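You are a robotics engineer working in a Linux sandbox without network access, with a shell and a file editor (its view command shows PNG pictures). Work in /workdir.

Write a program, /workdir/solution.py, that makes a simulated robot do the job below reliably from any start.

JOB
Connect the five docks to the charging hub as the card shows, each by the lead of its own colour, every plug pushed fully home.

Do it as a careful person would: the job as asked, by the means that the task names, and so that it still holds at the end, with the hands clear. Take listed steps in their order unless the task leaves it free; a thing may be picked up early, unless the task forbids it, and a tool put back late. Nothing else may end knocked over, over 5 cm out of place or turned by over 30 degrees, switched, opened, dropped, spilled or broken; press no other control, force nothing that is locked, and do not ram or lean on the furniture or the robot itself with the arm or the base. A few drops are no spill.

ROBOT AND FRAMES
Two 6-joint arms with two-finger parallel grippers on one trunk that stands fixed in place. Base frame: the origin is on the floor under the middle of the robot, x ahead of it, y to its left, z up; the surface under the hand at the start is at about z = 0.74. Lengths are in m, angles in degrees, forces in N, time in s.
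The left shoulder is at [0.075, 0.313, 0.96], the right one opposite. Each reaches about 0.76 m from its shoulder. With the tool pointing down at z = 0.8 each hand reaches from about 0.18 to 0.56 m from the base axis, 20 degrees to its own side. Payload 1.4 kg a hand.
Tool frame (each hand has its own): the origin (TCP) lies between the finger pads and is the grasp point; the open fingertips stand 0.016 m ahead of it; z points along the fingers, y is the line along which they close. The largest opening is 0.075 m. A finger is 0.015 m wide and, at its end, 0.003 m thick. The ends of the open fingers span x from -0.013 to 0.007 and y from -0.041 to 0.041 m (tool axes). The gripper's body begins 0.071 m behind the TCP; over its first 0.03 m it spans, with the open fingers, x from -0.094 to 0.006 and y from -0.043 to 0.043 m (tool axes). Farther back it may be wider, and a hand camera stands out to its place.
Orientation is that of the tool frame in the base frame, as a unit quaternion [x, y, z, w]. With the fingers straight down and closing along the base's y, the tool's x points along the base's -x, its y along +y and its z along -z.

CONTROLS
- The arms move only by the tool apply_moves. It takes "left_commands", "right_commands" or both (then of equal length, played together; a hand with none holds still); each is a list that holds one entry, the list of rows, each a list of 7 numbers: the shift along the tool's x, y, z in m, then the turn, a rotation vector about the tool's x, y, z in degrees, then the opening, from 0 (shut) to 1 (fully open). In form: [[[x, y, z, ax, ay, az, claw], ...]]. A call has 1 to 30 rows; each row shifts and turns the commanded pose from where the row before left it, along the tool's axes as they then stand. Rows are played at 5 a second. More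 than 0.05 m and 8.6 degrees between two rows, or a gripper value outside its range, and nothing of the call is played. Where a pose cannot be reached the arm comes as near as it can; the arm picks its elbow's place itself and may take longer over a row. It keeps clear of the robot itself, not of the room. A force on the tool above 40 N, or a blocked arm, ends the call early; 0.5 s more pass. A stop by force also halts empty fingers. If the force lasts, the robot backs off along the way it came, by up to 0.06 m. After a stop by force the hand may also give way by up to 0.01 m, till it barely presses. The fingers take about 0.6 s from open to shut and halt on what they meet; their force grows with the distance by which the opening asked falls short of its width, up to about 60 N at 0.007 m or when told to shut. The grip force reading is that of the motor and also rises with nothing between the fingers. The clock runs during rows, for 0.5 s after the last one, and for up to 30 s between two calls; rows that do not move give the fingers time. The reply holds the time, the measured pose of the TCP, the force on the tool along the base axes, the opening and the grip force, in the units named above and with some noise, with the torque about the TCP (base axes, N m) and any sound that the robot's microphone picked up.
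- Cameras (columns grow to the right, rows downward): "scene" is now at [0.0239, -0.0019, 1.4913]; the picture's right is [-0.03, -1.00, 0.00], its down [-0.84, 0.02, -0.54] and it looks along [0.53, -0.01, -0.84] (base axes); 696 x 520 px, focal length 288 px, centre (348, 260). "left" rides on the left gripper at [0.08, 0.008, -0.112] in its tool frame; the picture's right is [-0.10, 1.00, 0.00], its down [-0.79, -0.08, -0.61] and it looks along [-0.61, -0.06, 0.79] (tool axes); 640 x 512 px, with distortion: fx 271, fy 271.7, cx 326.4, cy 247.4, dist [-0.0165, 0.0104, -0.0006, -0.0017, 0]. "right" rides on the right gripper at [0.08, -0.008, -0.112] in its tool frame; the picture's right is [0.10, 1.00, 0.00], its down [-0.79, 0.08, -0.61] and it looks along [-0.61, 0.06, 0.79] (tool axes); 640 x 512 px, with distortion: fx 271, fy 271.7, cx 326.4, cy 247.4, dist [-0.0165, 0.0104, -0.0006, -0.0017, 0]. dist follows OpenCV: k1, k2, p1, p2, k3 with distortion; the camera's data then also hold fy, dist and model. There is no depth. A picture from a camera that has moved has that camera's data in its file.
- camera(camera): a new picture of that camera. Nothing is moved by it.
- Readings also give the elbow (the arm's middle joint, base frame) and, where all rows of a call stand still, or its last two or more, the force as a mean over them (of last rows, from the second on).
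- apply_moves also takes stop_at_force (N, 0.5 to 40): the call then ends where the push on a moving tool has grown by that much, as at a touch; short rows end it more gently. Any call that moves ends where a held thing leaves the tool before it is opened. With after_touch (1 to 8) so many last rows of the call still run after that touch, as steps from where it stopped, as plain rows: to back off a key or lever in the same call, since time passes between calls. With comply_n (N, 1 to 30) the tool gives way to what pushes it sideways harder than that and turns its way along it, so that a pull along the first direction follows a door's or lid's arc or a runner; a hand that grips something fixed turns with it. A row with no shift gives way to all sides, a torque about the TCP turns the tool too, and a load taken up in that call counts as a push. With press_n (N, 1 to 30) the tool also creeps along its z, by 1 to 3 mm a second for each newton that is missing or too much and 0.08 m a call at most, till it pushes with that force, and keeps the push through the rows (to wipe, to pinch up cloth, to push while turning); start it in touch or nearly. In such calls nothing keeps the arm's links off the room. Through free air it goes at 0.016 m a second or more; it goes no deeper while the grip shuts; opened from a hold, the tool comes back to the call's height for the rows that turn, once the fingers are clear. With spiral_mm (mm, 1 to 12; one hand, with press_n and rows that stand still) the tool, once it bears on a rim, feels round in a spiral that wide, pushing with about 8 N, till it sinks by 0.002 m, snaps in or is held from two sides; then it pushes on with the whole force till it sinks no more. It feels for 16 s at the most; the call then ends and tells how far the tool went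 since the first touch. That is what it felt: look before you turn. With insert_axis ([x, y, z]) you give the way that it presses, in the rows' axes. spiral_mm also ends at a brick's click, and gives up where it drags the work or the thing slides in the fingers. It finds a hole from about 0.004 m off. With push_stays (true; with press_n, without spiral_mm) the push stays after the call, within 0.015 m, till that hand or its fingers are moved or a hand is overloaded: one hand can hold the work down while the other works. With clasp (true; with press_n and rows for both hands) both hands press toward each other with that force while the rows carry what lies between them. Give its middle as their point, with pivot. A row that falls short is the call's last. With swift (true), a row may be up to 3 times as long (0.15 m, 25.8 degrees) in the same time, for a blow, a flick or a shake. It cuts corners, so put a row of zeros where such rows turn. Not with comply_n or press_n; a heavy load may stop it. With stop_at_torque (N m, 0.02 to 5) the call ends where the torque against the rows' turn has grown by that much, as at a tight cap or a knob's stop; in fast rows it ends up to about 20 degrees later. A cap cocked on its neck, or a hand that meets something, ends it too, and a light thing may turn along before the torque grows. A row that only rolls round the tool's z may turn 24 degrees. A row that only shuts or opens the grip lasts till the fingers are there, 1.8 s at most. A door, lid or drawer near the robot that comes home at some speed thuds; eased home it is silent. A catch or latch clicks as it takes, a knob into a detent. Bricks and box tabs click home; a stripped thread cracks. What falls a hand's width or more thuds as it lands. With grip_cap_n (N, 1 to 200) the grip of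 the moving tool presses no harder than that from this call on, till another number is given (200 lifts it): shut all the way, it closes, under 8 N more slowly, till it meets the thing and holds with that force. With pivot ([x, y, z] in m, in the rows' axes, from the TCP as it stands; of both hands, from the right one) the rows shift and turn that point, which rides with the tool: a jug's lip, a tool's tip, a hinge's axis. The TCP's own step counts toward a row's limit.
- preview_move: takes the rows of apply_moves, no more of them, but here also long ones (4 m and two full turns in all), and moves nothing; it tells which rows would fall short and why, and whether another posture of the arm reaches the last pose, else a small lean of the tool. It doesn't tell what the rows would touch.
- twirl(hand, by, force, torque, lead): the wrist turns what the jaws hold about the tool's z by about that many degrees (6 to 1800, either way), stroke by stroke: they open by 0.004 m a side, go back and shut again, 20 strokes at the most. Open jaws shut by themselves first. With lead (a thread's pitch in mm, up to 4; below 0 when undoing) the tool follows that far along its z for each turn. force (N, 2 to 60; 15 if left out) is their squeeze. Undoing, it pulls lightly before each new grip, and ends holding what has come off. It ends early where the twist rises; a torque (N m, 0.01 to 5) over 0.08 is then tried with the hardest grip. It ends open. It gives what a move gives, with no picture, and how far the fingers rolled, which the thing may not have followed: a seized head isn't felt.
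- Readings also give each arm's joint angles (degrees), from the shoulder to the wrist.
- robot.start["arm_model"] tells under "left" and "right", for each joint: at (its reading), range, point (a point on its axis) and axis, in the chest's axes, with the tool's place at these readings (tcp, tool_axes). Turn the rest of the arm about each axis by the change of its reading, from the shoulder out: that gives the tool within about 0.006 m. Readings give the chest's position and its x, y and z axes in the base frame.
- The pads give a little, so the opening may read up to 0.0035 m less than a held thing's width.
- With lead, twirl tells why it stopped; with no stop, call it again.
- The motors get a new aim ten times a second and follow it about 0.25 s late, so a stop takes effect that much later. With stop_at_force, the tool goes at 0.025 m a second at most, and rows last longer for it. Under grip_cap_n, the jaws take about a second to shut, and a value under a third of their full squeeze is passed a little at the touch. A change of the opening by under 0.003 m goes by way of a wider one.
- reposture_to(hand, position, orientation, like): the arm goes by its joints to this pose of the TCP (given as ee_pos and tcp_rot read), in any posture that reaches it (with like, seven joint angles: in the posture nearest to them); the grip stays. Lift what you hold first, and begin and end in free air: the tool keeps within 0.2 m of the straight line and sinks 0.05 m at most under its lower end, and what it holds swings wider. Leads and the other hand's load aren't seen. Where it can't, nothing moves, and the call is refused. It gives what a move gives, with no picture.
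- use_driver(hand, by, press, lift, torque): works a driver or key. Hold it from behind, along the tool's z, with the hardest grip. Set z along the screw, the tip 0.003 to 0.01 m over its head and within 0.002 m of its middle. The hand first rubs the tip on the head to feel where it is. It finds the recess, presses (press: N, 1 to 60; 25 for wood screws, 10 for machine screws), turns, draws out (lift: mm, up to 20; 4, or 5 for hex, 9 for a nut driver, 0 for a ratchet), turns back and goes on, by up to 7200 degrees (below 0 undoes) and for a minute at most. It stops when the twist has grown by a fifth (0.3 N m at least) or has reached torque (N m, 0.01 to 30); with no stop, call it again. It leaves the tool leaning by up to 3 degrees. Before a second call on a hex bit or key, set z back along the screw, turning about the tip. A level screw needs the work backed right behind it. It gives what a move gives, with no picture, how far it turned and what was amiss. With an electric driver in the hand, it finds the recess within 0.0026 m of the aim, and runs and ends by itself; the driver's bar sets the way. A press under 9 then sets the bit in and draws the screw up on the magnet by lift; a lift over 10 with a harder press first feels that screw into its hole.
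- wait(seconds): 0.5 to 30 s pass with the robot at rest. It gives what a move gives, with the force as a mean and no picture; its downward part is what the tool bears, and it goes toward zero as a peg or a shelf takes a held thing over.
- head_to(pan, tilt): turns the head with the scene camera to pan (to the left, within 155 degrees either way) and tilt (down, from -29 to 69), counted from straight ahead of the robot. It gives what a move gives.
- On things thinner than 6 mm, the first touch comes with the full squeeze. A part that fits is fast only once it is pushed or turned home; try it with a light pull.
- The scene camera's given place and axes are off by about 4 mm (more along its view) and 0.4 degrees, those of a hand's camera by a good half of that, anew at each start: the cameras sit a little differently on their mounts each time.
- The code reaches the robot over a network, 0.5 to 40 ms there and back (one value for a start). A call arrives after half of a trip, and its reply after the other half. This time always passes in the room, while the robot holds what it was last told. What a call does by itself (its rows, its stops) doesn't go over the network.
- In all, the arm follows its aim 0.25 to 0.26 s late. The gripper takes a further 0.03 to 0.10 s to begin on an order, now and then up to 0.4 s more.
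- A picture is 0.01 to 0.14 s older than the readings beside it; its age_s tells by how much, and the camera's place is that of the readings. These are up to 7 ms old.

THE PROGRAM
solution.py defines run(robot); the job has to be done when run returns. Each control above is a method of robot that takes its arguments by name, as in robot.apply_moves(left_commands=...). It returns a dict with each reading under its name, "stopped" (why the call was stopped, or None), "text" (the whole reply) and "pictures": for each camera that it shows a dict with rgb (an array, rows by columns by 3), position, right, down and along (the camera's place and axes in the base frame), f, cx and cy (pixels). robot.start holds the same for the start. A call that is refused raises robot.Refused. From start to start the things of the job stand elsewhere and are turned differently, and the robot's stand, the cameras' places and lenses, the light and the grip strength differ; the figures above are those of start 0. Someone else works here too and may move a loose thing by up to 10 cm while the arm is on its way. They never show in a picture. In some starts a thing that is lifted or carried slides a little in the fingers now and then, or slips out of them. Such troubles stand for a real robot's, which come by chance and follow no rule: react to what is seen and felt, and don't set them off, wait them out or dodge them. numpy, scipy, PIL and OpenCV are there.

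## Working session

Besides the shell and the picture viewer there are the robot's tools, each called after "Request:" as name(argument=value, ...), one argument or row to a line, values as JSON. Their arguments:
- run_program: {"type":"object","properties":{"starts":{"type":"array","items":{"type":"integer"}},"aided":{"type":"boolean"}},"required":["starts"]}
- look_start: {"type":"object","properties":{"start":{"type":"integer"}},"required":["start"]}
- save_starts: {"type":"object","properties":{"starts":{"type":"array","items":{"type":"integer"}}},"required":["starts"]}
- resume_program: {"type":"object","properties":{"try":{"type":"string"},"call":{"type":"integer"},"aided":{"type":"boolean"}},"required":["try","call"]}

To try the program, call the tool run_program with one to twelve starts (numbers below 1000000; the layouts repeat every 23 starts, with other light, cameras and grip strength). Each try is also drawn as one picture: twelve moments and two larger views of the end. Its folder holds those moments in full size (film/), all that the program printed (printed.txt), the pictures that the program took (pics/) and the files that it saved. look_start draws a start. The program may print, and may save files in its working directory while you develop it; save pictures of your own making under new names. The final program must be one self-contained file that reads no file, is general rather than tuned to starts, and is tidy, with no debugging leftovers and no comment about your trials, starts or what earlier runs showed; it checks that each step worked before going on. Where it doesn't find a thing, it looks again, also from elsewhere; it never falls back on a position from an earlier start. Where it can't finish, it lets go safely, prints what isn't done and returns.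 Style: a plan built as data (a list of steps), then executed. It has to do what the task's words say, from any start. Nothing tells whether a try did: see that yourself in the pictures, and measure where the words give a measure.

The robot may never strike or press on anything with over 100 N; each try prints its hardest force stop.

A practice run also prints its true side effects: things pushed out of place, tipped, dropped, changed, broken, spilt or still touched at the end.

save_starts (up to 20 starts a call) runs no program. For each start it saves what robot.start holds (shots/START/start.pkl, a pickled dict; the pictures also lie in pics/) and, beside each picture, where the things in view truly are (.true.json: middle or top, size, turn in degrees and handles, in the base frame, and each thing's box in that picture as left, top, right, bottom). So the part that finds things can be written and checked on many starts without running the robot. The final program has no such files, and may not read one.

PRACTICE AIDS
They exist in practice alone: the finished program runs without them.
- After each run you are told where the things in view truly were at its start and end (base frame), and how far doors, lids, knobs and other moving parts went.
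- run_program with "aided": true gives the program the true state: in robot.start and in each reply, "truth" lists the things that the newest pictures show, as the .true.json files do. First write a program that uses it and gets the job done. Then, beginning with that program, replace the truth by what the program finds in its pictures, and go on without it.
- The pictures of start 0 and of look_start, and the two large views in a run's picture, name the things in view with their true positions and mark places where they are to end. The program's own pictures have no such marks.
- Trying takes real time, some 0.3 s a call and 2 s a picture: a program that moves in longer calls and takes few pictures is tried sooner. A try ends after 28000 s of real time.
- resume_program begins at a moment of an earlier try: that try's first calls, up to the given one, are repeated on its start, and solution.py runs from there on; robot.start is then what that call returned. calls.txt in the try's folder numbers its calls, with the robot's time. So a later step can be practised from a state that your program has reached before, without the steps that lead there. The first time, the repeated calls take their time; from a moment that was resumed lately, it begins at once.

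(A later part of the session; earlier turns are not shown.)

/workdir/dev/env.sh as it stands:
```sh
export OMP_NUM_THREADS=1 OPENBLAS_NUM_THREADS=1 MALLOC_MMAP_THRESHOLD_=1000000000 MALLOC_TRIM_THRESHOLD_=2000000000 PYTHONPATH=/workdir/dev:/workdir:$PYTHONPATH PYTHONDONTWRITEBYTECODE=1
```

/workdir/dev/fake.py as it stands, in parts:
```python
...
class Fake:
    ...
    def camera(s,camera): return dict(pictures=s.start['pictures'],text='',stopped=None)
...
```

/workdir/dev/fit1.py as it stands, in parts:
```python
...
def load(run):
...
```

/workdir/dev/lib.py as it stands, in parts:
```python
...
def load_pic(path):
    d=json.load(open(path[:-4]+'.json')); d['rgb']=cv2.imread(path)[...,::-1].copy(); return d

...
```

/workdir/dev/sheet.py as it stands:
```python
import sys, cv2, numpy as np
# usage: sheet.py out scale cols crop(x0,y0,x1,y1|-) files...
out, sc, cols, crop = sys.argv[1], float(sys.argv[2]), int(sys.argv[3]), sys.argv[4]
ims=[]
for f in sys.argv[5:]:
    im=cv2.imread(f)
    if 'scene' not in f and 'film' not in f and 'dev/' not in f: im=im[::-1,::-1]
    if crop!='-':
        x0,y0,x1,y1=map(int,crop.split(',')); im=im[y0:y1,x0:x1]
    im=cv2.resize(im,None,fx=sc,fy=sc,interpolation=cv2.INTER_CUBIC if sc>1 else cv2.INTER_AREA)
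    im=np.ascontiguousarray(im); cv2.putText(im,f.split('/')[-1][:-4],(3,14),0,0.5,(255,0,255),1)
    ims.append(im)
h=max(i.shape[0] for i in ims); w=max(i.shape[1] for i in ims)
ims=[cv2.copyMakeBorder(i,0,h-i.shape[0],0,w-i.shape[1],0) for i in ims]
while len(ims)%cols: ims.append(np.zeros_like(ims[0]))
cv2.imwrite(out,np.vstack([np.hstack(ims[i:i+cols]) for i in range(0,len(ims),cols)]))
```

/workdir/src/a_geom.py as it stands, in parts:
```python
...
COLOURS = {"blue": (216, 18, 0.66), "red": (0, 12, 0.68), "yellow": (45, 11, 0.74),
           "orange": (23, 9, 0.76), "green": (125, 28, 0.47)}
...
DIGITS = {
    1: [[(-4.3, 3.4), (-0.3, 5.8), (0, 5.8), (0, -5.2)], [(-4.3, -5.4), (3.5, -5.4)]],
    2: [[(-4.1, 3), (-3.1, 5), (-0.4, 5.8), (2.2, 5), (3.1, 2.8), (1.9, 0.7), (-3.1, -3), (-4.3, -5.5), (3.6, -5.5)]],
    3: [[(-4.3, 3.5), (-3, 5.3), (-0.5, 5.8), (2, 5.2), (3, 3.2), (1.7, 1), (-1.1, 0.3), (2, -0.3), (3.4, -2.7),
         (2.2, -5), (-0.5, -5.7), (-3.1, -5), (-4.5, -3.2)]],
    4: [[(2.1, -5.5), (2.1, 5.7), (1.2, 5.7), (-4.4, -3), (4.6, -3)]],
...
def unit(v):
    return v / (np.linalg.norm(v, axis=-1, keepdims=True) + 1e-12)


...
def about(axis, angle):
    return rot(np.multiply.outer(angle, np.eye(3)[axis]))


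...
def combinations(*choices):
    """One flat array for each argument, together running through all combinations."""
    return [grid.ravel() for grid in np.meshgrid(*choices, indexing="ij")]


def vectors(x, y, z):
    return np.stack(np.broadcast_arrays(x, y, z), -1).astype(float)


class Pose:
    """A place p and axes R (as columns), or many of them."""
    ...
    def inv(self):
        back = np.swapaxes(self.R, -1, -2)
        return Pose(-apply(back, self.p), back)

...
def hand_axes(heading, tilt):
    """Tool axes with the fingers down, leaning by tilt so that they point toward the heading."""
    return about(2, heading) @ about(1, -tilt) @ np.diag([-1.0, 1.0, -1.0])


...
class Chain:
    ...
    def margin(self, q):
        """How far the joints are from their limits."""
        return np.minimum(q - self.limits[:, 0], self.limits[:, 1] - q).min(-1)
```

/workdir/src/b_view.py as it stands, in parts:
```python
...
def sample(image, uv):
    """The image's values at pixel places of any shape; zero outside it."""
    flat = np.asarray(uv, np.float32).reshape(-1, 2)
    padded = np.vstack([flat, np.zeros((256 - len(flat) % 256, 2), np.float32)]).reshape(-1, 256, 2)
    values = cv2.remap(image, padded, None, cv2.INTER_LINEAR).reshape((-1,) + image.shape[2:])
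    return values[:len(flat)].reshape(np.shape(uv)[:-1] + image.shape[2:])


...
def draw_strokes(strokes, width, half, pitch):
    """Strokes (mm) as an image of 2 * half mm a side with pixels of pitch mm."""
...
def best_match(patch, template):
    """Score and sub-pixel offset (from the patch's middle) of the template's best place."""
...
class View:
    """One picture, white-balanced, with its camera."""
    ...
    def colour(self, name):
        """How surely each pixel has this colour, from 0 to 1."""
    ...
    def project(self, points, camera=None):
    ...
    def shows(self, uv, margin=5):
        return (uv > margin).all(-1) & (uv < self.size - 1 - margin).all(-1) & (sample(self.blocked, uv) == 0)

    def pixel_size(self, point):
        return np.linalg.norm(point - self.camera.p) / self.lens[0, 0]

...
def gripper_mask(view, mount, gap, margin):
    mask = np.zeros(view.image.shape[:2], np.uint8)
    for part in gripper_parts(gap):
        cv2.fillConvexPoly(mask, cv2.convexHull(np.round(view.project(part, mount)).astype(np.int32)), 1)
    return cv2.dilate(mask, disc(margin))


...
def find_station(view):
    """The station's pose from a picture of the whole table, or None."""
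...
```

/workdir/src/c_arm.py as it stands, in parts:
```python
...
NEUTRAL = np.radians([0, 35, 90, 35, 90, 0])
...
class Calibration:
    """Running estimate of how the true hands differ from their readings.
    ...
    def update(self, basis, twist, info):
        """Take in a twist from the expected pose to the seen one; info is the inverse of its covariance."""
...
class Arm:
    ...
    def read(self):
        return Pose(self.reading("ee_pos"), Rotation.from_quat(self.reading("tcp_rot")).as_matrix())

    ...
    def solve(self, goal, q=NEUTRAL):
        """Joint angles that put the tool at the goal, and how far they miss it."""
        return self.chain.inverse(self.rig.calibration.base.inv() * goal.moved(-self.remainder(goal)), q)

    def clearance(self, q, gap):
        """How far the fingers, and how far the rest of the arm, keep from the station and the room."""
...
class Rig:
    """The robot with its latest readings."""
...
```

View /workdir/dev/v.png

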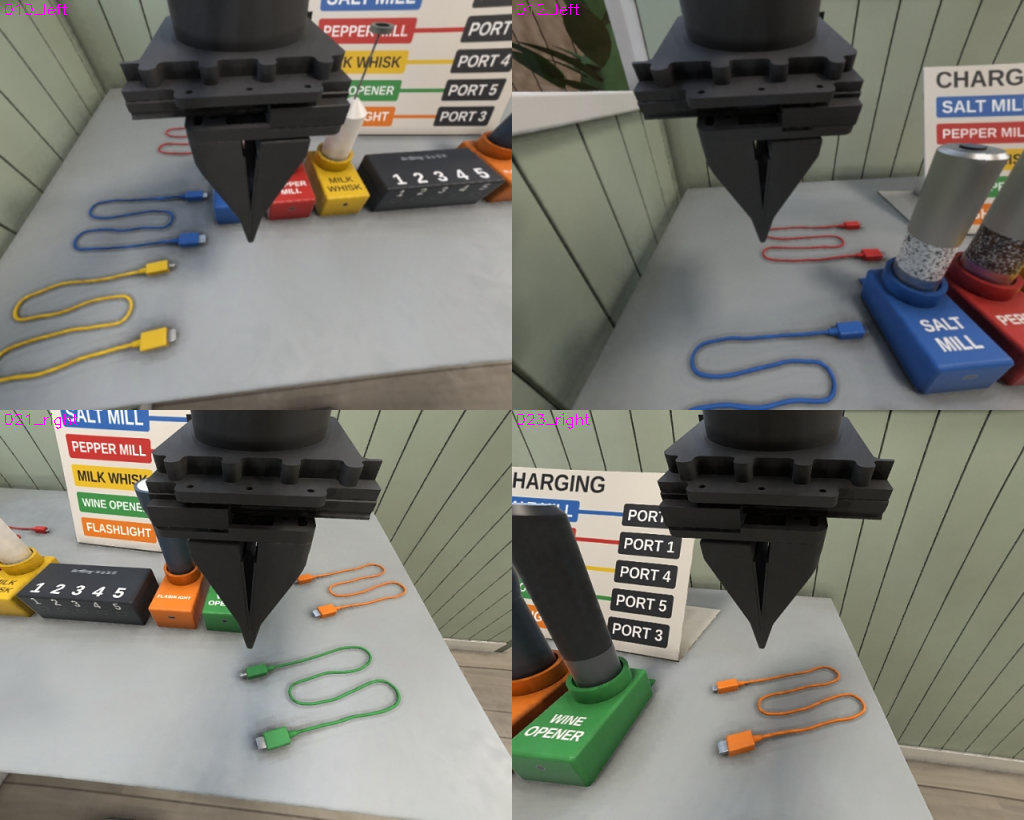

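```bash
cd /workdir; . dev/env.sh; cat dev/u6.py; cat > dev/truth.py <<'E'
import json, glob, numpy as np
def things(n):
    out={}
    for f in sorted(glob.glob(f'/workdir/shots/{n%23}/pics/*.true.json')):
        for t in json.load(open(f))['things']: out[t['name']]=t
    return out
def origin(n):
    T=things(n); ys={'cordless salt mill':0.302,'cordless pepper mill':0.222,'cordless milk whisk':0.142,'cordless flashlight':-0.142,'cordless wine opener':-0.222}
    for k,t in T.items():
        for kk,y in ys.items():
            if k.split()[-2:]==kk.split()[-2:]: return np.array([t['centre'][0]-0.079,t['centre'][1]-y,0.74])
TONG={'blue':0.0065,'red':0.0065,'orange':0.0065,'yellow':0.0105,'green':0.0105}
def plugs(n):
    o=origin(n); out={}
    for k,t in things(n).items():
        if k.endswith('plug'):
            c,kind,_=k.split(); yaw=np.radians(t['yaw']+90); f=np.array([np.cos(yaw),np.sin(yaw),0])
            out[c,kind]=(np.array(t['centre'])-o-f*(0.0095 if kind=='hub' else TONG[c])/2,(yaw+np.pi)%(2*np.pi)-np.pi)
    return out
if __name__=='__main__':
    for n in range(23):
        o=origin(n); P=plugs(n); s=f'{n:2d} o{o[0]:.2f},{o[1]:+.2f} '
        for c in ('yellow','blue','red','green','orange'):
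            s+=f'|{c[0]}'
            for k in('hub','dock'):
                if (c,k) in P:
                    p,y=P[c,k]; sh=np.array([0.075,0.313 if c in('yellow','blue','red') else -0.313]); r=np.linalg.norm((p+o)[:2]-sh)
                    s+=f' {p[0]*100:3.0f},{p[1]*100:3.0f}'+(f' a{np.degrees(y):4.0f}' if k=='hub' else '')+f' r{r*100:.0f}'
                else: s+='     -     '
        print(s)
E
python dev/truth.py
```

```text
from lib import *
exec(open('src/a_geom.py').read()); exec(open('src/b_view.py').read())
import sys
res=0.0025
xs=np.arange(0.90,0.24,-res); ys=np.arange(0.68,-0.68,-res)
G=np.stack(np.meshgrid(xs,ys,indexing='ij')+[np.full((len(xs),len(ys)),0.743)],-1) if False else np.stack([*np.meshgrid(xs,ys,indexing='ij'),np.full((len(xs),len(ys)),0.743)],-1)
ims=[]
for s in map(int,sys.argv[1:]):
    st=pickle.load(open(f'shots/{s}/start.pkl','rb'))
    v=View(st['pictures']['scene'])
    im=np.clip(sample(v.image,v.project(G))*1.15,0,255).astype(np.uint8).copy()
    for sg in (1,-1):
        for r in (0.515,0.60):
            cv2.circle(im,(int((0.68-sg*0.3)/res),int((0.90-0.06)/res)),int((r+0.015)/res),(255,0,255),1)
    cv2.putText(im,str(s),(3,20),0,0.7,(255,0,255),2); ims.append(im)
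while len(ims)%3: ims.append(0*ims[0])
cv2.imwrite('dev/v.png',np.vstack([np.hstack(ims[i:i+3]) for i in range(0,len(ims),3)])[...,::-1])
 0 o0.48,-0.02 |y -14, 29 a -92 r27  -6, 29 r35|b   5, 39 a -86 r46  14, 40 r55|r  21, 33 a -78 r61  29, 34 r69|g -13,-31 a 115 r27  -6,-27 r35|o   6,-32 a 101 r46  14,-30 r54
 1 o0.48,-0.07 |y -16, 30 a -92 r26  -8, 30 r34|b -12, 30 a -95 r30  -3, 30 r38|r  14, 40 a -76 r54  22, 42 r63|g  -8,-35 a  93 r34   0,-35 r42|o  15,-27 a  55 r55  22,-32 r63
 2 o0.53,-0.12 |y -15, 40 a -84 r31  -6, 41 r39|b  -2, 37 a -92 r44   6, 37 r52|r  17, 28 a -94 r65     -     |g -14,-30 a 110 r33  -6,-27 r40|o   5,-38 a 113 r54  13,-35 r61
 3 o0.48,-0.07 |y -17, 39 a -88 r23  -9, 39 r32|b  -3, 41 a-105 r38   5, 39 r46|r     -       19, 35 r60|g -15,-31 a  67 r27  -7,-34 r35|o   7,-32 a  61 r48  14,-36 r56
 4 o0.48,-0.07 |y -11, 33 a -81 r30  -3, 34 r38|b -15, 27 a -68 r28  -7, 30 r34|r  21, 37 a -81 r62  30, 38 r70|g -12,-32 a 100 r30  -4,-31 r38|o   7,-34 a  84 r48  15,-34 r57
 5 o0.48,-0.07 |y -16, 24 a-102 r28  -8, 22 r36|b  -3, 44 a-104 r38   5, 42 r46|r     -          -     |g  -9,-32 a 121 r32  -2,-28 r39|o   7,-35 a  80 r49  15,-38 r57
 6 o0.48,-0.07 |y -15, 35 a -79 r25  -7, 36 r33|b  -4, 42 a -87 r37   4, 42 r45|r  11, 42 a -78 r52  20, 44 r60|g -13,-23 a  62 r28  -5,-27 r35|o  -3,-32 a  70 r38   5,-35 r46
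 7 o0.48,-0.07 |y -17, 29 a -75 r25  -9, 31 r33|b  -4, 42 a -59 r37   4, 46 r45|r   8, 39 a -98 r49  16, 38 r57|g -14,-25 a 114 r27  -6,-22 r35|o  -2,-33 a  95 r40   7,-32 r48
 8 o0.48,-0.07 |y -10, 38 a -90 r31  -1, 39 r39|b -15, 28 a -78 r28  -7, 30 r35|r  17, 40 a -82 r57     -     |g -13,-26 a  72 r28  -5,-29 r36|o  19,-19 a  74 r60  27,-21 r68
 9 o0.48,-0.12 |y -16, 36 a-102 r25  -8, 34 r34|b  -3, 39 a -92 r38   5, 38 r46|r  13, 41 a -72 r54  21, 44 r62|g -15,-21 a  52 r26  -8,-26 r33|o   9,-33 a  84 r51  17,-33 r59
10 o0.48,-0.07 |y -12, 37 a -80 r28  -4, 38 r36|b -12, 28 a -84 r30  -3, 29 r38|r  16, 43 a -98 r57  25, 42 r65|g  -9,-37 a 124 r34  -2,-33 r40|o   4,-34 a 113 r46  12,-31 r53
11 o0.48,-0.12 |y -15, 31 a -92 r28  -7, 31 r36|b -11, 35 a -88 r31  -3, 36 r39|r  11, 39 a -89 r52  20, 39 r60|g -14,-22 a 126 r27  -7,-17 r34|o   3,-36 a  93 r47  12,-36 r55
12 o0.48,-0.12 |y -14, 30 a -76 r30  -5, 32 r37|b  -3, 40 a -96 r38   6, 39 r47|r   2, 40 a -96 r43  10, 39 r51|g -11,-28 a  70 r31  -3,-31 r39|o   7,-31 a  86 r49  16,-32 r57
13 o0.48,-0.07 |y -15, 41 a-107 r26  -7, 38 r34|b -11, 27 a -79 r31  -3, 29 r39|r  13, 37 a-112 r53     -     |g -14,-26 a  79 r27  -6,-28 r35|o   3,-31 a  86 r44  11,-31 r52
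14 o0.48,-0.07 |y -14, 33 a -65 r27  -7, 36 r34|b -16, 27 a -84 r27  -8, 28 r35|r  16, 37 a -92 r57  25, 36 r65|g -16,-27 a  81 r25  -7,-28 r33|o     -          -     
15 o0.48,-0.02 |y -17, 30 a-101 r24  -8, 29 r33|b  -4, 41 a -94 r37   4, 41 r46|r  16, 38 a-100 r56  24, 37 r64|g -12,-22 a  55 r29  -5,-27 r35|o  12,-33 a 101 r53     -     
16 o0.48,-0.07 |y -15, 26 a-105 r28  -7, 24 r36|b  -4, 43 a -95 r36   4, 42 r45|r  12, 41 a -81 r52  20, 42 r61|g -15,-25 a  65 r26  -7,-29 r34|o   5,-31 a  87 r46  13,-31 r54
17 o0.48,-0.12 |y -17, 40 a-101 r24  -8, 38 r33|b -16, 29 a -96 r29  -7, 29 r36|r  11, 38 a-120 r52     -     |g  -7,-36 a  87 r37   1,-36 r45|o   3,-30 a  77 r45  11,-32 r53
18 o0.48,-0.17 |y -11, 27 a-121 r37  -4, 22 r45|b  -3, 40 a -98 r38   5, 39 r46|r  13, 40 a -89 r55  22, 40 r63|g  -8,-28 a  79 r35   0,-30 r44|o   7,-36 a 105 r52  15,-34 r59
19 o0.48,-0.07 |y  -9, 41 a-107 r31  -1, 39 r39|b  -4, 45 a-104 r37   4, 43 r45|r  14, 42 a-113 r55  22, 39 r62|g -11,-27 a  57 r29  -4,-32 r37|o   6,-34 a  75 r48  15,-36 r56
20 o0.48,+0.03 |y -15, 31 a -93 r26  -6, 31 r34|b  -5, 42 a -87 r38   4, 42 r46|r   9, 42 a -94 r51  17, 42 r59|g -16,-28 a  62 r26  -8,-31 r32|o  16,-21 a 108 r59  25,-18 r67
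21 o0.48,-0.07 |y  -9, 39 a-118 r32  -1, 35 r39|b  -3, 44 a -94 r38   5, 43 r46|r  11, 45 a-103 r52  19, 43 r60|g -14,-26 a 112 r27  -6,-23 r35|o   9,-31 a  98 r50  17,-30 r58
22 o0.48,+0.03 |y -16, 27 a-103 r24  -8, 25 r32|b  -5, 41 a -99 r38   3, 40 r46|r  21, 28 a -83 r61     -     |g -14,-21 a 104 r30  -6,-19 r38|o  -2,-31 a  84 r39   6,-32 r47
```

```bash
cd /workdir; . dev/env.sh; ls runs/008_start10/pics | grep png | tr '\n' ' '; ls runs/006_start10/pics | grep png | tr '\n' ' '; ls runs/008_start10/film; python - <<'E'
import pickle
s=pickle.load(open('shots/0/start.pkl','rb'))
print(s['arm_model']['left']['range'], s['arm_model']['right']['range'])
E
```

```text
000_left.png 000_right.png 000_scene.png 004_scene.png 007_left.png 008_left.png 010_left.png 014_left.png 016_left.png 020_left.png 022_left.png 026_left.png 040_left.png 048_left.png 052_left.png 055_left.png 065_left.png 069_left.png 083_left.png 091_left.png 095_left.png 098_left.png 107_left.png 110_left.png 124_left.png 132_left.png 135_left.png 138_left.png 144_left.png 147_scene.png 150_left.png 152_left.png 155_left.png 158_left.png 161_left.png 174_left.png 182_left.png 185_left.png 188_left.png 195_left.png 198_left.png 211_left.png 217_left.png 220_left.png 223_left.png 230_left.png 232_scene.png 000_left.png 000_right.png 000_scene.png 004_scene.png 006_right.png 007_right.png 010_right.png 012_right.png 045_right.png 051_right.png 057_right.png 083_left.png 084_left.png 087_left.png 089_left.png 092_left.png 094_left.png 097_left.png 100_left.png 102_left.png 104_left.png 107_right.png 00_0s.png
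01_14s.png
02_31s.png
03_49s.png
04_81s.png
05_98s.png
06_131s.png
07_154s.png
08_185s.png
09_221s.png
10_273s.png
11_308s.png
[[-148.0, 173.0], [-88.0, 118.0], [0.0, 0.0], [2.0, 175.0], [-88.0, 88.0], [2.0, 178.0], [-118.0, 118.0]] [[-148.0, 173.0], [-88.0, 118.0], [0.0, 0.0], [2.0, 175.0], [-88.0, 88.0], [2.0, 178.0], [-118.0, 118.0]]
```

```bash
cd /workdir; . dev/env.sh; d=runs/008_start10/pics; python dev/sheet.py dev/v.png 0.8 3 - $d/014_left.png $d/022_left.png $d/144_left.png $d/147_scene.png $d/158_left.png $d/232_scene.png
```

```text
(no output)
```

View /workdir/dev/v.png

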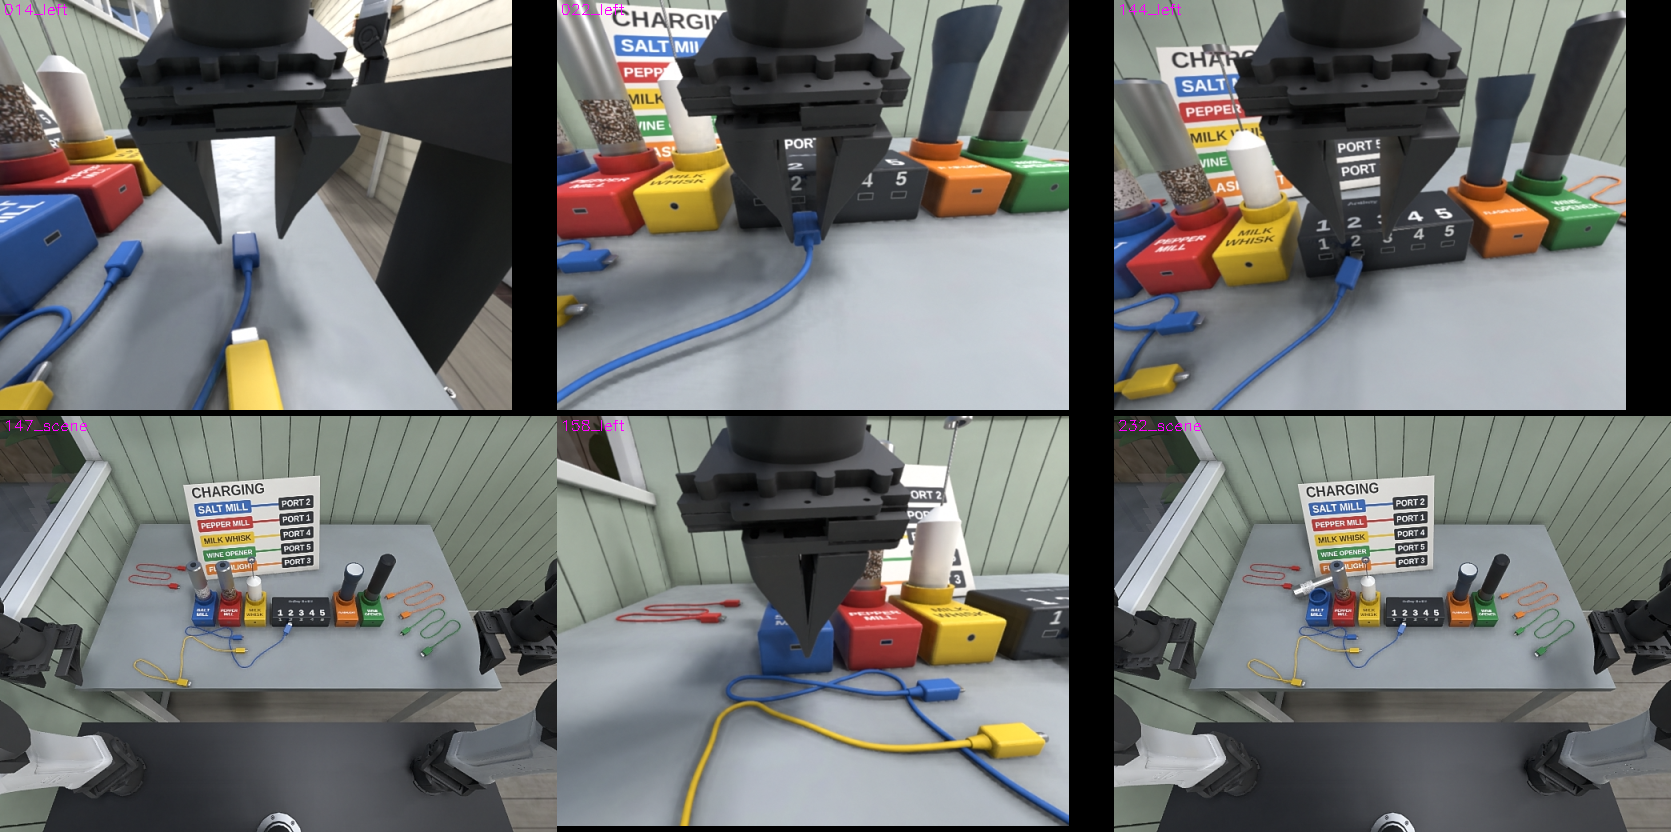

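```bash
cd /workdir; . dev/env.sh; cat > dev/sets.py <<'E'
from lib import *
import truth
G={}
for f in sorted(glob.glob('/workdir/src/[ab]*.py')): exec(open(f).read(),G)
globals().update({k:v for k,v in G.items() if not k.startswith('__')})
def pics(run): return [f for f in sorted(glob.glob(run+'/pics/*.png'), key=lambda f:int(os.path.basename(f).split('_')[0])) if not os.path.basename(f).startswith('000_')]
def metas(run):
    f=open(run+'/views.pkl','rb'); out=[]
    while True:
        try: out.append(pickle.load(f))
        except EOFError: return out
def hand_view(run,m):
    f=pics(run)[m['n']-1]; v=View(load_pic(f)); v.file=f; v.camera=Pose(*m['camera']); v.tool=Pose(*m['tool']); v.mount=Pose(*m['mount']); v.gap=m['gap']
    v.blocked=gripper_mask(v,v.mount,m['gap'],4); return v
def scene_view(run,k=0):
    f=[f for f in pics(run) if 'scene' in f][k]; v=View(load_pic(f)); v.file=f; S=find_station(v); v.camera=S.inv()*v.camera; return v
RUNS=sorted(glob.glob('/workdir/runs/009_*'))
E
python - <<'E'
from sets import *
ims=[]
for r in RUNS:
    v=scene_view(r); u,w=v.project(np.array([0.2,0.05,0.12])).astype(int)
    ims.append(cv2.resize(np.clip(v.image[w-80:w+80,u-130:u+130],0,255).astype(np.uint8),None,fx=1.4,fy=1.4,interpolation=cv2.INTER_CUBIC))
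cv2.imwrite('dev/v.png',np.vstack([np.hstack(ims[i:i+4]) for i in range(0,12,4)])[...,::-1])
v=scene_view(RUNS[2]); print(v.camera.p)
cv2.imwrite('dev/m0.png',cv2.resize(np.clip(v.image[70:250,230:430],0,255).astype(np.uint8),None,fx=5,fy=5,interpolation=cv2.INTER_CUBIC)[...,::-1])
E
```

```text
[-0.5117  0.1108  0.7497]
```

View /workdir/dev/v.png

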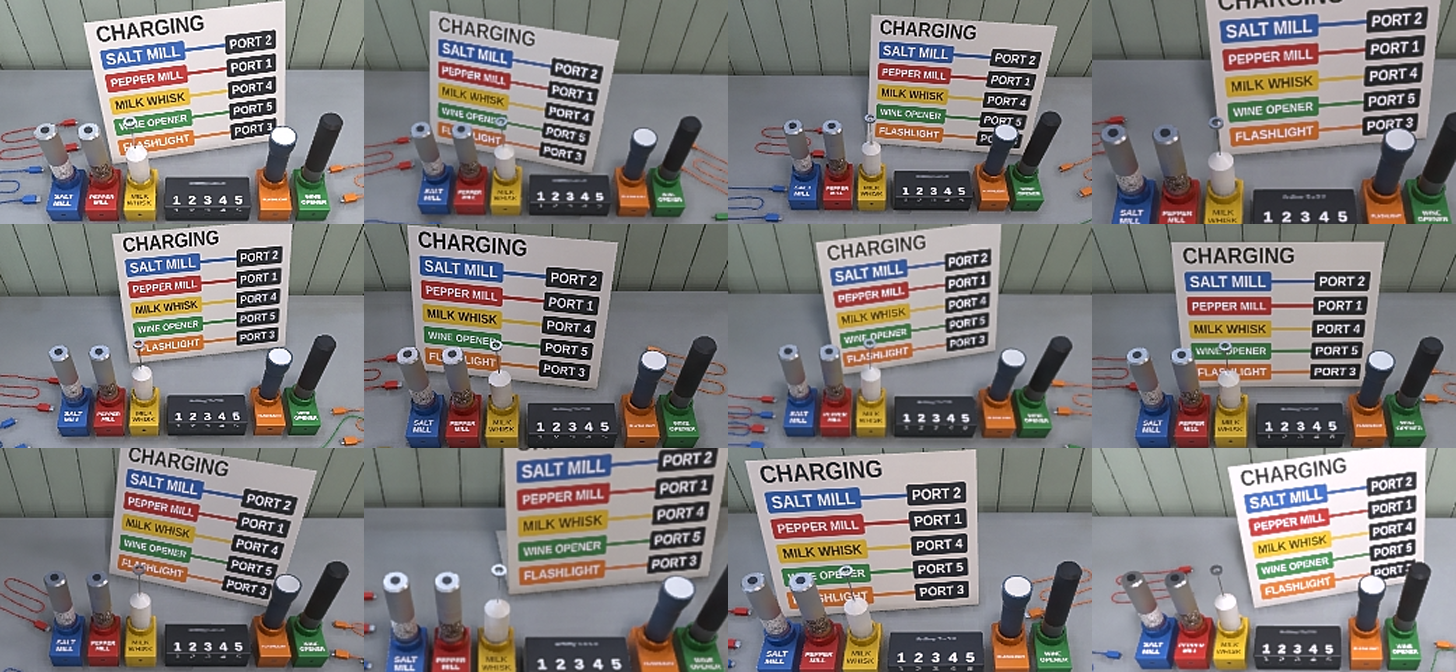

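```bash
cd /workdir; . dev/env.sh; python - <<'E'
from sets import *
from scipy.optimize import least_squares
ims=[]
for r in [RUNS[i] for i in (3,4,6,9,11)]:
    v=scene_view(r); u,w=v.project(np.array([0.28,0.0,0.15])).astype(int)
    val=v.hsv[...,2]; roi=val[w-40:w+40,u-40:u+40]; white=np.percentile(roi,85)
    m=((val>0.87*white)&(v.hsv[...,1]<0.14)).astype(np.uint8)
    m=cv2.morphologyEx(m,cv2.MORPH_OPEN,np.ones((2,2)),anchor=(0,0))
    n,lab,st,_=cv2.connectedComponentsWithStats(m); k=np.bincount(lab[w-40:w+40,u-40:u+40].ravel())[1:].argmax()+1
    pts=np.argwhere(lab==k)[:,::-1].astype(float)
    c=[pts[(pts@d).argmax()]+0.5*np.array(d) for d in((-1,1),(1,1),(1,-1),(-1,-1))]
    def model(p):
        x,y,yaw,W,H,lean=p; P=Pose([x,y,0],about(2,yaw)@about(1,lean)); return P
    def res(p): 
        W,H=p[3:5]; return (v.project(model(p)(np.array([(0,W/2,0),(0,-W/2,0),(0,-W/2,H),(0,W/2,H)])))-c).ravel()
    s=least_squares(res,[0.25,0,0,0.4,0.3,0.3]); print(r[-2:],s.x,np.degrees(s.x[5]),np.abs(s.fun).max())
    vv,uu=np.mgrid[0.34:-0.01:-0.001,0.23:-0.23:-0.001]
    ims.append(np.clip(sample(v.image,v.project(model(s.x)(np.stack([0*uu,uu,vv],-1)))),0,255).astype(np.uint8))
ims.append(0*ims[0])
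cv2.imwrite('dev/v.png',np.vstack([np.hstack(ims[i:i+3]) for i in (0,3)])[...,::-1])
E
```

```text
50 [ 0.227  -0.0486  0.1348  0.4353  0.3057  0.5098] 29.21169864034121 5.712168466123103
53 [ 0.3964 -0.0231  0.2038  0.4774  0.2402  0.4709] 26.982010245914633 3.0139611875018204
58 [0.3021 0.0372 0.1159 0.4495 0.2703 0.5918] 33.907898037383575 3.6552015010709624
64 [ 0.2668 -0.0983  0.1142  0.4243  0.2993  0.5211] 29.858742720408713 0.2361172979635171
68 [ 0.2551 -0.0996  0.2897  0.4383  0.2873  0.4688] 26.863034807688102 3.4009789891989897
```

View /workdir/dev/v.png

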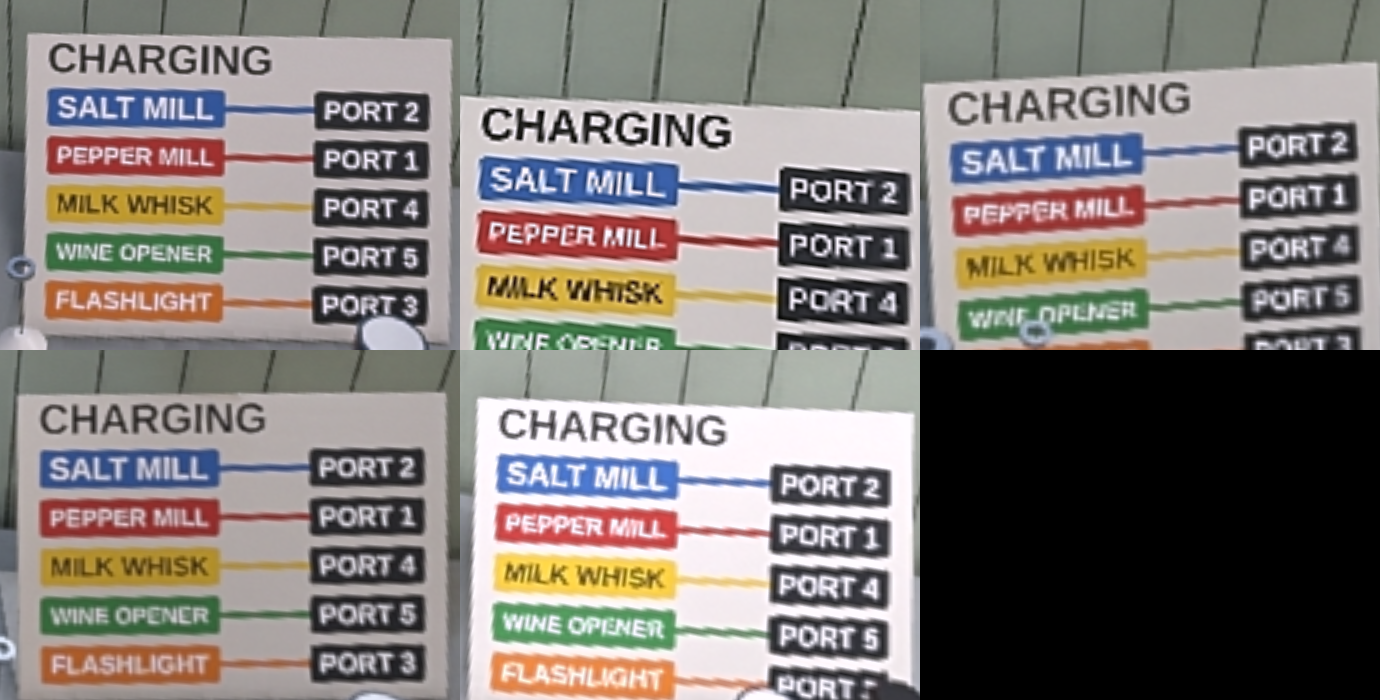

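```bash
cd /workdir; . dev/env.sh; cat > dev/w1.py <<'E'
from sets import *
exec(open('src/c_arm.py').read())
import fake
class F:
    start=pickle.load(open('shots/10/start.pkl','rb'))
rig=Rig(F); rig.calibration=Calibration(Pose([0.48,-0.07,0.74])); L=rig.arms['left']; R=rig.arms['right']
xs=np.arange(0.22,-0.21,-0.04); ys=np.arange(0.62,-0.15,-0.04)
rows=['']*len(xs); head=''
for h in (-180,-135,-90,-45,0,45,90,135):
    X,Y,T=combinations(xs,ys,np.radians([0,10,20,30,40]))
    g=Pose(vectors(X,Y,0.0185),hand_axes(np.radians(h)+0*T,T))
    seed=np.tile(NEUTRAL,(len(X),1)); 
    q,m=L.solve(g,seed); f,b=L.clearance(q,0.03)
    ok=((m<0.001)&(L.chain.margin(q)>0.05)&(f>0.002)&(b>0.008)).reshape(len(xs),len(ys),5)
    head+=f'{h:<21d}'
    for i in range(len(xs)): rows[i]+=''.join('#' if o[3] else '2' if o[2] else '4' if o[4] else 'o' if o.any() else '.' for o in ok[i])+' '
print('     ',head)
for x,r in zip(xs,rows): print('%5.2f'%x,r)
print(ys)
for ox in (0.48,0.53):
  rig.calibration=Calibration(Pose([ox,0,0.74]))
  for t in (20,25,30,35,40):
    Y=np.arange(0.3,-0.25,-0.01); g=Pose(vectors(-0.02,Y,0.042),hand_axes(0*Y,np.radians(t)+0*Y)); q,m=L.solve(g,np.tile(NEUTRAL,(len(Y),1)))
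    ok=(m<0.001)&(L.chain.margin(q)>0.05); print(ox,t,Y[ok].min().round(2),np.degrees(q[ok][-1]).round(0))
E
python dev/w1.py
```

```text
      -180                 -135                 -90                  -45                  0                    45                   90                   135                  
 0.22 .................... .................... .................... .................... ....44.............. .................... .................... .................... 
 0.18 .................... .................... .................... .....44............. .44####............. .444................ .................... .................... 
 0.14 .................... .................... .................... ..4###4............. 4######............. 4####............... .................... .................... 
 0.10 .................... .................... ...oo2.............. ..####.............. ######........44.... #####2.............. 4###................ ..o................. 
 0.06 .................... .................... ..o###4............. .o####4............. 4#####o............. ######o............. ####o............... .oo................. 
 0.02 .................... .................... ..o####............. .o#####............. .######............. ######o............. ####2oo............. .2oo................ 
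-0.02 .................... .................... ..o2###............. .o######.#.#.#...... .######............. #######4.4.4.#...... ######2............. #2oo................ 
-0.06 .................... .........oo2o2o22... ..o2###############4 .o#################4 .#################4. ################o... #########2oo........ ##2oo............... 
-0.10 .................... .........o22222222.. ..oo2############### .o################## .##################. #################o.. #########2oo........ ##2oo............... 
-0.14 .................... ........oo2########. ..oo2############### .o################## .##################4 #################2.. ########2oo......... ###2o............... 
-0.18 .................oo. ........o2#########4 ...o2############### .o################## .################### ##################o. ########2oo......... ###2oo.............. 
[ 0.62  0.58  0.54  0.5   0.46  0.42  0.38  0.34  0.3   0.26  0.22  0.18  0.14  0.1   0.06  0.02 -0.02 -0.06 -0.1  -0.14]
0.48 20 -0.09 [ 45.  77.  26.  63. 104.  44.]
0.48 25 -0.11 [ 48.  77.  26.  60. 108.  45.]
0.48 30 -0.12 [ 50.  73.  35.  51. 112.  46.]
0.48 35 -0.14 [ 52.  75.  32.  50. 117.  47.]
0.48 40 -0.16 [ 55.  80.  25.  49. 122.  47.]
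0.53 20 -0.03 [ 37.  73.  33.  57. 102.  36.]
0.53 25 -0.06 [ 41.  76.  29.  56. 106.  38.]
0.53 30 -0.08 [ 43.  75.  32.  50. 110.  39.]
0.53 35 -0.1 [ 46.  75.  33.  46. 114.  40.]
0.53 40 -0.12 [ 48.  76.  32.  42. 119.  40.]
```

```bash
cd /workdir; . dev/env.sh; cat > src/b_wcard.py <<'E'


# ---------------------------------------------------------------- the card

class Card:
    """The card on its stand: five rows, each a coloured label joined by a line to a dark port label."""

    ROWS = 0.222 - 0.049 * np.arange(5)
    OUTLINE = vectors(0, *combinations(np.linspace(-0.212, 0.212, 5), np.linspace(0, 0.3, 4)))

    def __init__(self, view):
        self.place = np.array([0.28, 0.03, 0.0])
        self.place, self.match = self.search(view, [(0.012, 16), (0.012, 20), (0.09, 5)])
        self.place, self.match = self.settle(view)
        self.colours = np.zeros((len(self.ROWS), len(COLOURS)))
        self.digits = np.zeros((len(self.ROWS), len(DIGITS)))

    @staticmethod
    def pose_at(place):
        return Pose(place * [1, 1, 0], about(2, place[..., 2]) @ about(1, np.radians(30)))

    def search(self, view, spans):
        """The place (x, y, yaw) on a grid around the known one at which the labels match best."""
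        ink = [(u, v) for u in (0.186, 0.14, 0.09, 0.05, 0.016, -0.085, -0.12, -0.16, -0.19) for v in (-0.014, 0.014)]
        paper = ([(u, v) for u in (0.005, -0.035, -0.074) for v in (-0.014, 0.014)] + [(0.2, 0), (-0.203, 0)]
                 + [(u, 0.0245) for u in (0.17, 0.1, 0.03, -0.1, -0.14, -0.18)])
        probes = np.array([(0, u, v + row) for row in self.ROWS for u, v in ink + paper])
        wanted = np.tile(np.r_[-np.ones(len(ink)), np.ones(len(paper))], len(self.ROWS))
        places = self.place + np.stack(combinations(*[step * np.arange(-n, n + 1) for step, n in spans]), -1)
        uv = view.project(self.pose_at(places)(probes[:, None]))
        pale = cv2.GaussianBlur(view.image.min(2), (0, 0), 0.3 * spans[0][0] / view.pixel_size(self.place * [1, 1, 0]))
        values, shown = sample(pale, uv), view.shows(uv)
        values = (values - (values * shown).sum(0) / (shown.sum(0) + 1e-9)) * shown
        scores = unit(wanted - wanted.mean()) @ values / (np.linalg.norm(values, axis=0) + 1)
        return places[scores.argmax()], scores.max()

    def settle(self, view):
        known = self.place
        for step in (0.005, 0.002):
            self.place, match = self.search(view, [(step, 4), (step, 4), (4 * step, 4)])
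        found, self.place = self.place, known
        return found, match

    def read(self, view):
        """Add what this picture shows of each row's colour and digit."""
        pose = self.pose_at(self.settle(view)[0])
        pale = view.image.min(2)
        down, right = np.mgrid[-16:17, -15:16] / 1000
        for row, height in enumerate(self.ROWS):
            label = view.project(pose(vectors(0, *combinations(np.linspace(0.02, 0.18, 17), height + np.r_[-0.013, 0.013]))))
            self.colours[row] += [(sample(view.colour(name), label) * view.shows(label)).mean() for name in COLOURS]
            uv = view.project(pose(vectors(0, -0.177 - right, height - down)))
            if view.shows(uv).all():
                blur = 650 * view.pixel_size(pose.p)
                scores = np.array([best_match(sample(pale, uv), cv2.GaussianBlur(
                    draw_strokes([np.array(s) * [1.2, 1.45] for s in strokes], 3, (9, 12), 1.0), (0, 0), blur))[0]
                    for strokes in DIGITS.values()])
                if scores.max() > 0.7:
                    self.digits[row] += np.maximum(scores - scores.max() + 0.2, 0)

    def ports(self):
        """The port of each colour; None while the reading is in doubt."""
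        choices = []
        for table in (self.colours, self.digits):
            orders = np.array(list(permutations(range(len(table)))))
            scores = table[np.arange(len(table)), orders].sum(1)
            if np.diff(np.sort(scores))[-1] < 0.08:
                return None
            choices.append(orders[scores.argmax()])
        return {list(COLOURS)[colour]: list(DIGITS)[digit] for colour, digit in zip(*choices)}
E
sed -i '1s/^/from itertools import permutations\n\n/' src/a_geom.py
python - <<'E'
from sets import *
import time
for r in RUNS:
    v=scene_view(r); t=time.time(); c=Card(v); c.read(v); print(r[-2:],c.place,'%.2f'%c.match,c.ports(),(np.sort(c.digits,1)[:,-1]-np.sort(c.digits,1)[:,-2]).round(2),c.digits.argmax(1)+1,'%.1fs'%(time.time()-t))
E
```

```text
46 [0.215 0.018 0.2  ] 0.96 None [0.12 0.13 0.15 0.11 0.06] [2 1 4 3 1] 3.8s
47 [ 0.184  0.147 -0.246] 0.96 {'blue': 2, 'red': 1, 'yellow': 4, 'green': 5, 'orange': 3} [0.08 0.1  0.13 0.1  0.11] [2 1 4 5 3] 0.6s
48 [ 0.213 -0.051 -0.09 ] 0.96 None [0.   0.2  0.18 0.09 0.  ] [1 1 4 5 1] 0.5s
50 [ 0.244 -0.054  0.13 ] 0.99 {'blue': 3, 'red': 1, 'yellow': 4, 'green': 5, 'orange': 2} [0.11 0.19 0.2  0.   0.07] [2 1 4 1 2] 0.6s
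53 [ 0.273 -0.018  0.132] 0.99 {'blue': 2, 'red': 1, 'yellow': 4, 'green': 5, 'orange': 3} [0.09 0.08 0.11 0.1  0.07] [2 1 4 5 3] 0.6s
54 [ 0.203  0.143 -0.124] 0.97 {'blue': 2, 'red': 1, 'yellow': 4, 'green': 5, 'orange': 3} [0.13 0.14 0.16 0.12 0.09] [2 1 4 5 3] 0.6s
58 [0.244 0.025 0.208] 0.98 {'blue': 2, 'red': 1, 'yellow': 4, 'green': 5, 'orange': 3} [0.09 0.07 0.12 0.08 0.1 ] [2 1 4 5 3] 0.6s
60 [0.179 0.045 0.   ] 0.97 {'blue': 2, 'red': 1, 'yellow': 4, 'green': 5, 'orange': 3} [0.11 0.11 0.16 0.17 0.1 ] [2 1 4 5 3] 0.6s
63 [ 0.237  0.023 -0.27 ] 0.97 {'blue': 2, 'red': 1, 'yellow': 4, 'green': 5, 'orange': 3} [0.09 0.09 0.15 0.15 0.07] [2 1 4 5 3] 0.5s
64 [ 0.268 -0.1    0.138] 0.99 {'blue': 2, 'red': 1, 'yellow': 4, 'green': 5, 'orange': 3} [0.09 0.1  0.16 0.09 0.1 ] [2 1 4 5 3] 0.5s
66 [0.189 0.126 0.07 ] 0.96 {'blue': 2, 'red': 1, 'yellow': 4, 'green': 5, 'orange': 3} [0.13 0.14 0.2  0.13 0.13] [2 1 4 5 3] 0.5s
68 [ 0.232 -0.097  0.238] 0.96 None [0.09 0.09 0.16 0.11 0.11] [2 1 4 5 2] 0.6s
```

```bash
cd /workdir; . dev/env.sh; python - <<'E'
from sets import *
rows=[]
down, right = np.mgrid[-20:21, -24:25] / 1000
for r in RUNS:
    v=scene_view(r); c=Card(v); P=c.pose_at(c.settle(v)[0])
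    rows.append([sample(v.image.min(2),v.project(P(vectors(0,-0.177-right,h-down)))) for h in c.ROWS])
rows=np.array(rows); med=np.median(rows,0)
T=[cv2.copyMakeBorder(cv2.GaussianBlur(draw_strokes([np.array(s) * [1.2, 1.45] for s in DIGITS[k]], 3, (24, 20), 1.0),(0,0),2),0,0,0,0,0) for k in (2,1,4,5,3)]
im=np.hstack([np.vstack(r) for r in rows]+[np.vstack(med),np.vstack(T)])
cv2.imwrite('dev/v.png',cv2.resize(im,None,fx=2,fy=2,interpolation=cv2.INTER_CUBIC))
from scipy.optimize import minimize
def f(p,show=False):
    out=[]
    for k,m in zip((2,1,4,5,3),med):
        t=cv2.GaussianBlur(draw_strokes([np.array(s) * p[:2]+p[2:4] for s in DIGITS[k]], 3, (24, 20), 1.0),(0,0),p[4])
        out.append(np.corrcoef(t[7:34,15:37].ravel(),m[7:34,15:37].ravel())[0,1])
    if show: print(p,out)
    return -sum(out)
s=minimize(f,[1.2,1.45,0.5,0.5,2],method='Powell'); f(s.x,True)
E
```

```text
[ 1.2468  1.4182 -0.2265 -0.6804  2.2305] [np.float64(0.9640660503407714), np.float64(0.9723154013795168), np.float64(0.9679711094704625), np.float64(0.9685397714962153), np.float64(0.9712365386065867)][ WARN:0@13.577] global loadsave.cpp:1063 imwrite_ Unsupported depth image for selected encoder is fallbacked to CV_8U.
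```

View /workdir/dev/v.png

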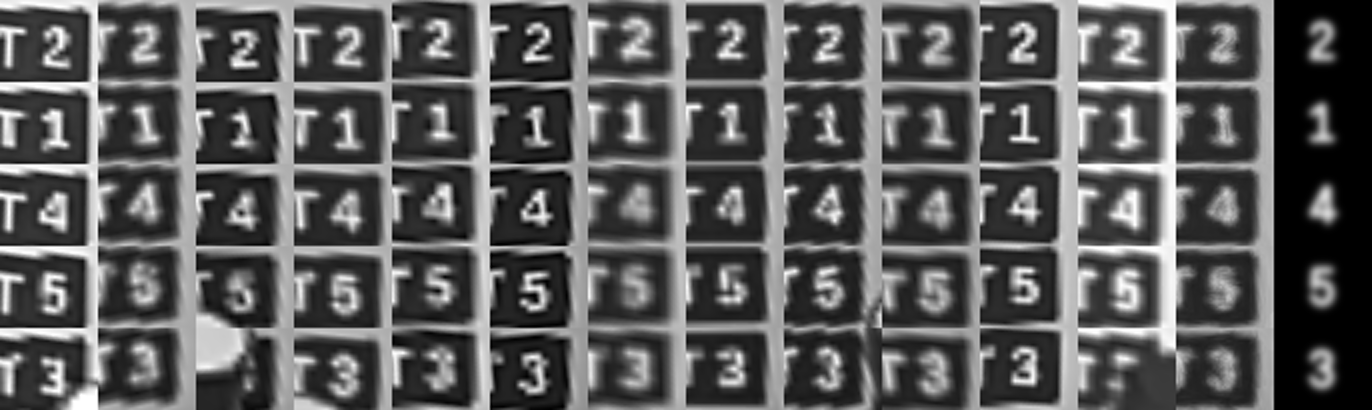

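```bash
cd /workdir; . dev/env.sh; python - <<'E'
from sets import *
from scipy.optimize import least_squares
V=[scene_view(r) for r in RUNS]; C=[Card(v) for v in V]
u,h=combinations(np.arange(-0.204,0.204,0.003),np.arange(0.055,0.246,0.003))
def soft(d): return np.clip(0.5+d/0.004,0,1)
def templ(g):
    top,pitch,hh,a,b,c=g[1:7]
    dv=np.abs((h-top+pitch/2)%pitch-pitch/2)
    return soft(hh-dv)*(soft(np.minimum(a-u,u-b))+soft(np.minimum(c-u,u+a)))+soft(0.002-dv)*soft(np.minimum(b-u,u-c))
pale=[cv2.GaussianBlur(v.image.min(2),(0,0),0.5) for v in V]
def res(p):
    g=p[:7]; t=templ(g); t=unit(t-t.mean()); out=[]
    for i,v in enumerate(V):
        x,y,yaw=p[7+3*i:10+3*i]; s=sample(pale[i],v.project(Pose([x,y,0],about(2,yaw)@about(1,g[0]))(vectors(0,u,h)))); s=unit(s-s.mean()); out.append(s+t)
    return np.r_[np.concatenate(out),(g[1]-0.222)*100]
p=np.r_[np.radians(30),0.222,0.049,0.018,0.192,0.014,-0.079,np.concatenate([c.place for c in C])]
for it in range(8):
    r=res(p); st=np.r_[0.005,[0.0005]*6,[0.001,0.001,0.005]*12]
    J=np.array([(res(p+e*s)-res(p-e*s))/(2*s) for e,s in zip(np.eye(len(p)),st)]).T; p=p-1.5*np.linalg.lstsq(J,r,rcond=None)[0]
    print((r**2).sum(),np.degrees(p[0]),p[1:7])
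down, right = np.mgrid[-20:21, -24:25] / 1000
rows=np.array([[sample(v.image.min(2),v.project(Pose([*p[7+3*i:9+3*i],0],about(2,p[9+3*i])@about(1,p[0]))(vectors(0,-0.177-right,p[1]-p[2]*k-down)))) for k in range(5)] for i,v in enumerate(V)])
med=np.median(rows,0)
from scipy.optimize import minimize
def f(p,show=False):
    out=[]
    for k,m in zip((2,1,4,5,3),med):
        t=cv2.GaussianBlur(draw_strokes([np.array(s) * p[:2]+p[2:4] for s in DIGITS[k]], 3, (24, 20), 1.0),(0,0),p[4])
        out.append(np.corrcoef(t[7:34,15:37].ravel(),m[7:34,15:37].ravel())[0,1])
    if show: print(p,np.round(out,3))
    return -sum(out)
s=minimize(f,[1.2,1.45,0.5,0.5,2],method='Powell'); f(s.x,True)
print(p[7:].reshape(-1,3))
E
```

```text
6.847279449998586 30.177456611909566 [ 0.2212  0.0489  0.0198  0.1931  0.0112 -0.0775]
5.506746316530828 30.05948838013962 [ 0.2213  0.0489  0.0193  0.1931  0.0114 -0.0777]
5.34409384569952 29.98999392812534 [ 0.2213  0.0489  0.0194  0.1931  0.0117 -0.0774]
5.306506303210231 29.886419075092874 [ 0.2213  0.0489  0.0194  0.193   0.0118 -0.0773]
5.290244875475668 29.77678875044017 [ 0.2212  0.0489  0.0194  0.193   0.0119 -0.077 ]
5.280171378330147 29.69120280719138 [ 0.2212  0.0489  0.0194  0.1929  0.012  -0.0768]
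5.271649701119465 29.61067181008744 [ 0.2212  0.0489  0.0194  0.1928  0.0121 -0.0768]
5.267990168127633 29.506533261964876 [ 0.2212  0.0489  0.0194  0.1927  0.0122 -0.0767]
[ 1.3179  1.4448 -1.3203  0.1748  1.7588] [0.985 0.985 0.976 0.983 0.977]
[[ 0.2133  0.0153  0.1903]
 [ 0.1845  0.1447 -0.2444]
 [ 0.2112 -0.0507 -0.1023]
 [ 0.2438 -0.0542  0.1096]
 [ 0.2738 -0.0192  0.1386]
 [ 0.2051  0.1444 -0.1427]
 [ 0.2459  0.0249  0.2067]
 [ 0.1796  0.0445  0.0038]
 [ 0.2372  0.0228 -0.2705]
 [ 0.2686 -0.1011  0.1231]
 [ 0.1881  0.1247  0.0806]
 [ 0.2321 -0.0974  0.2256]]
```

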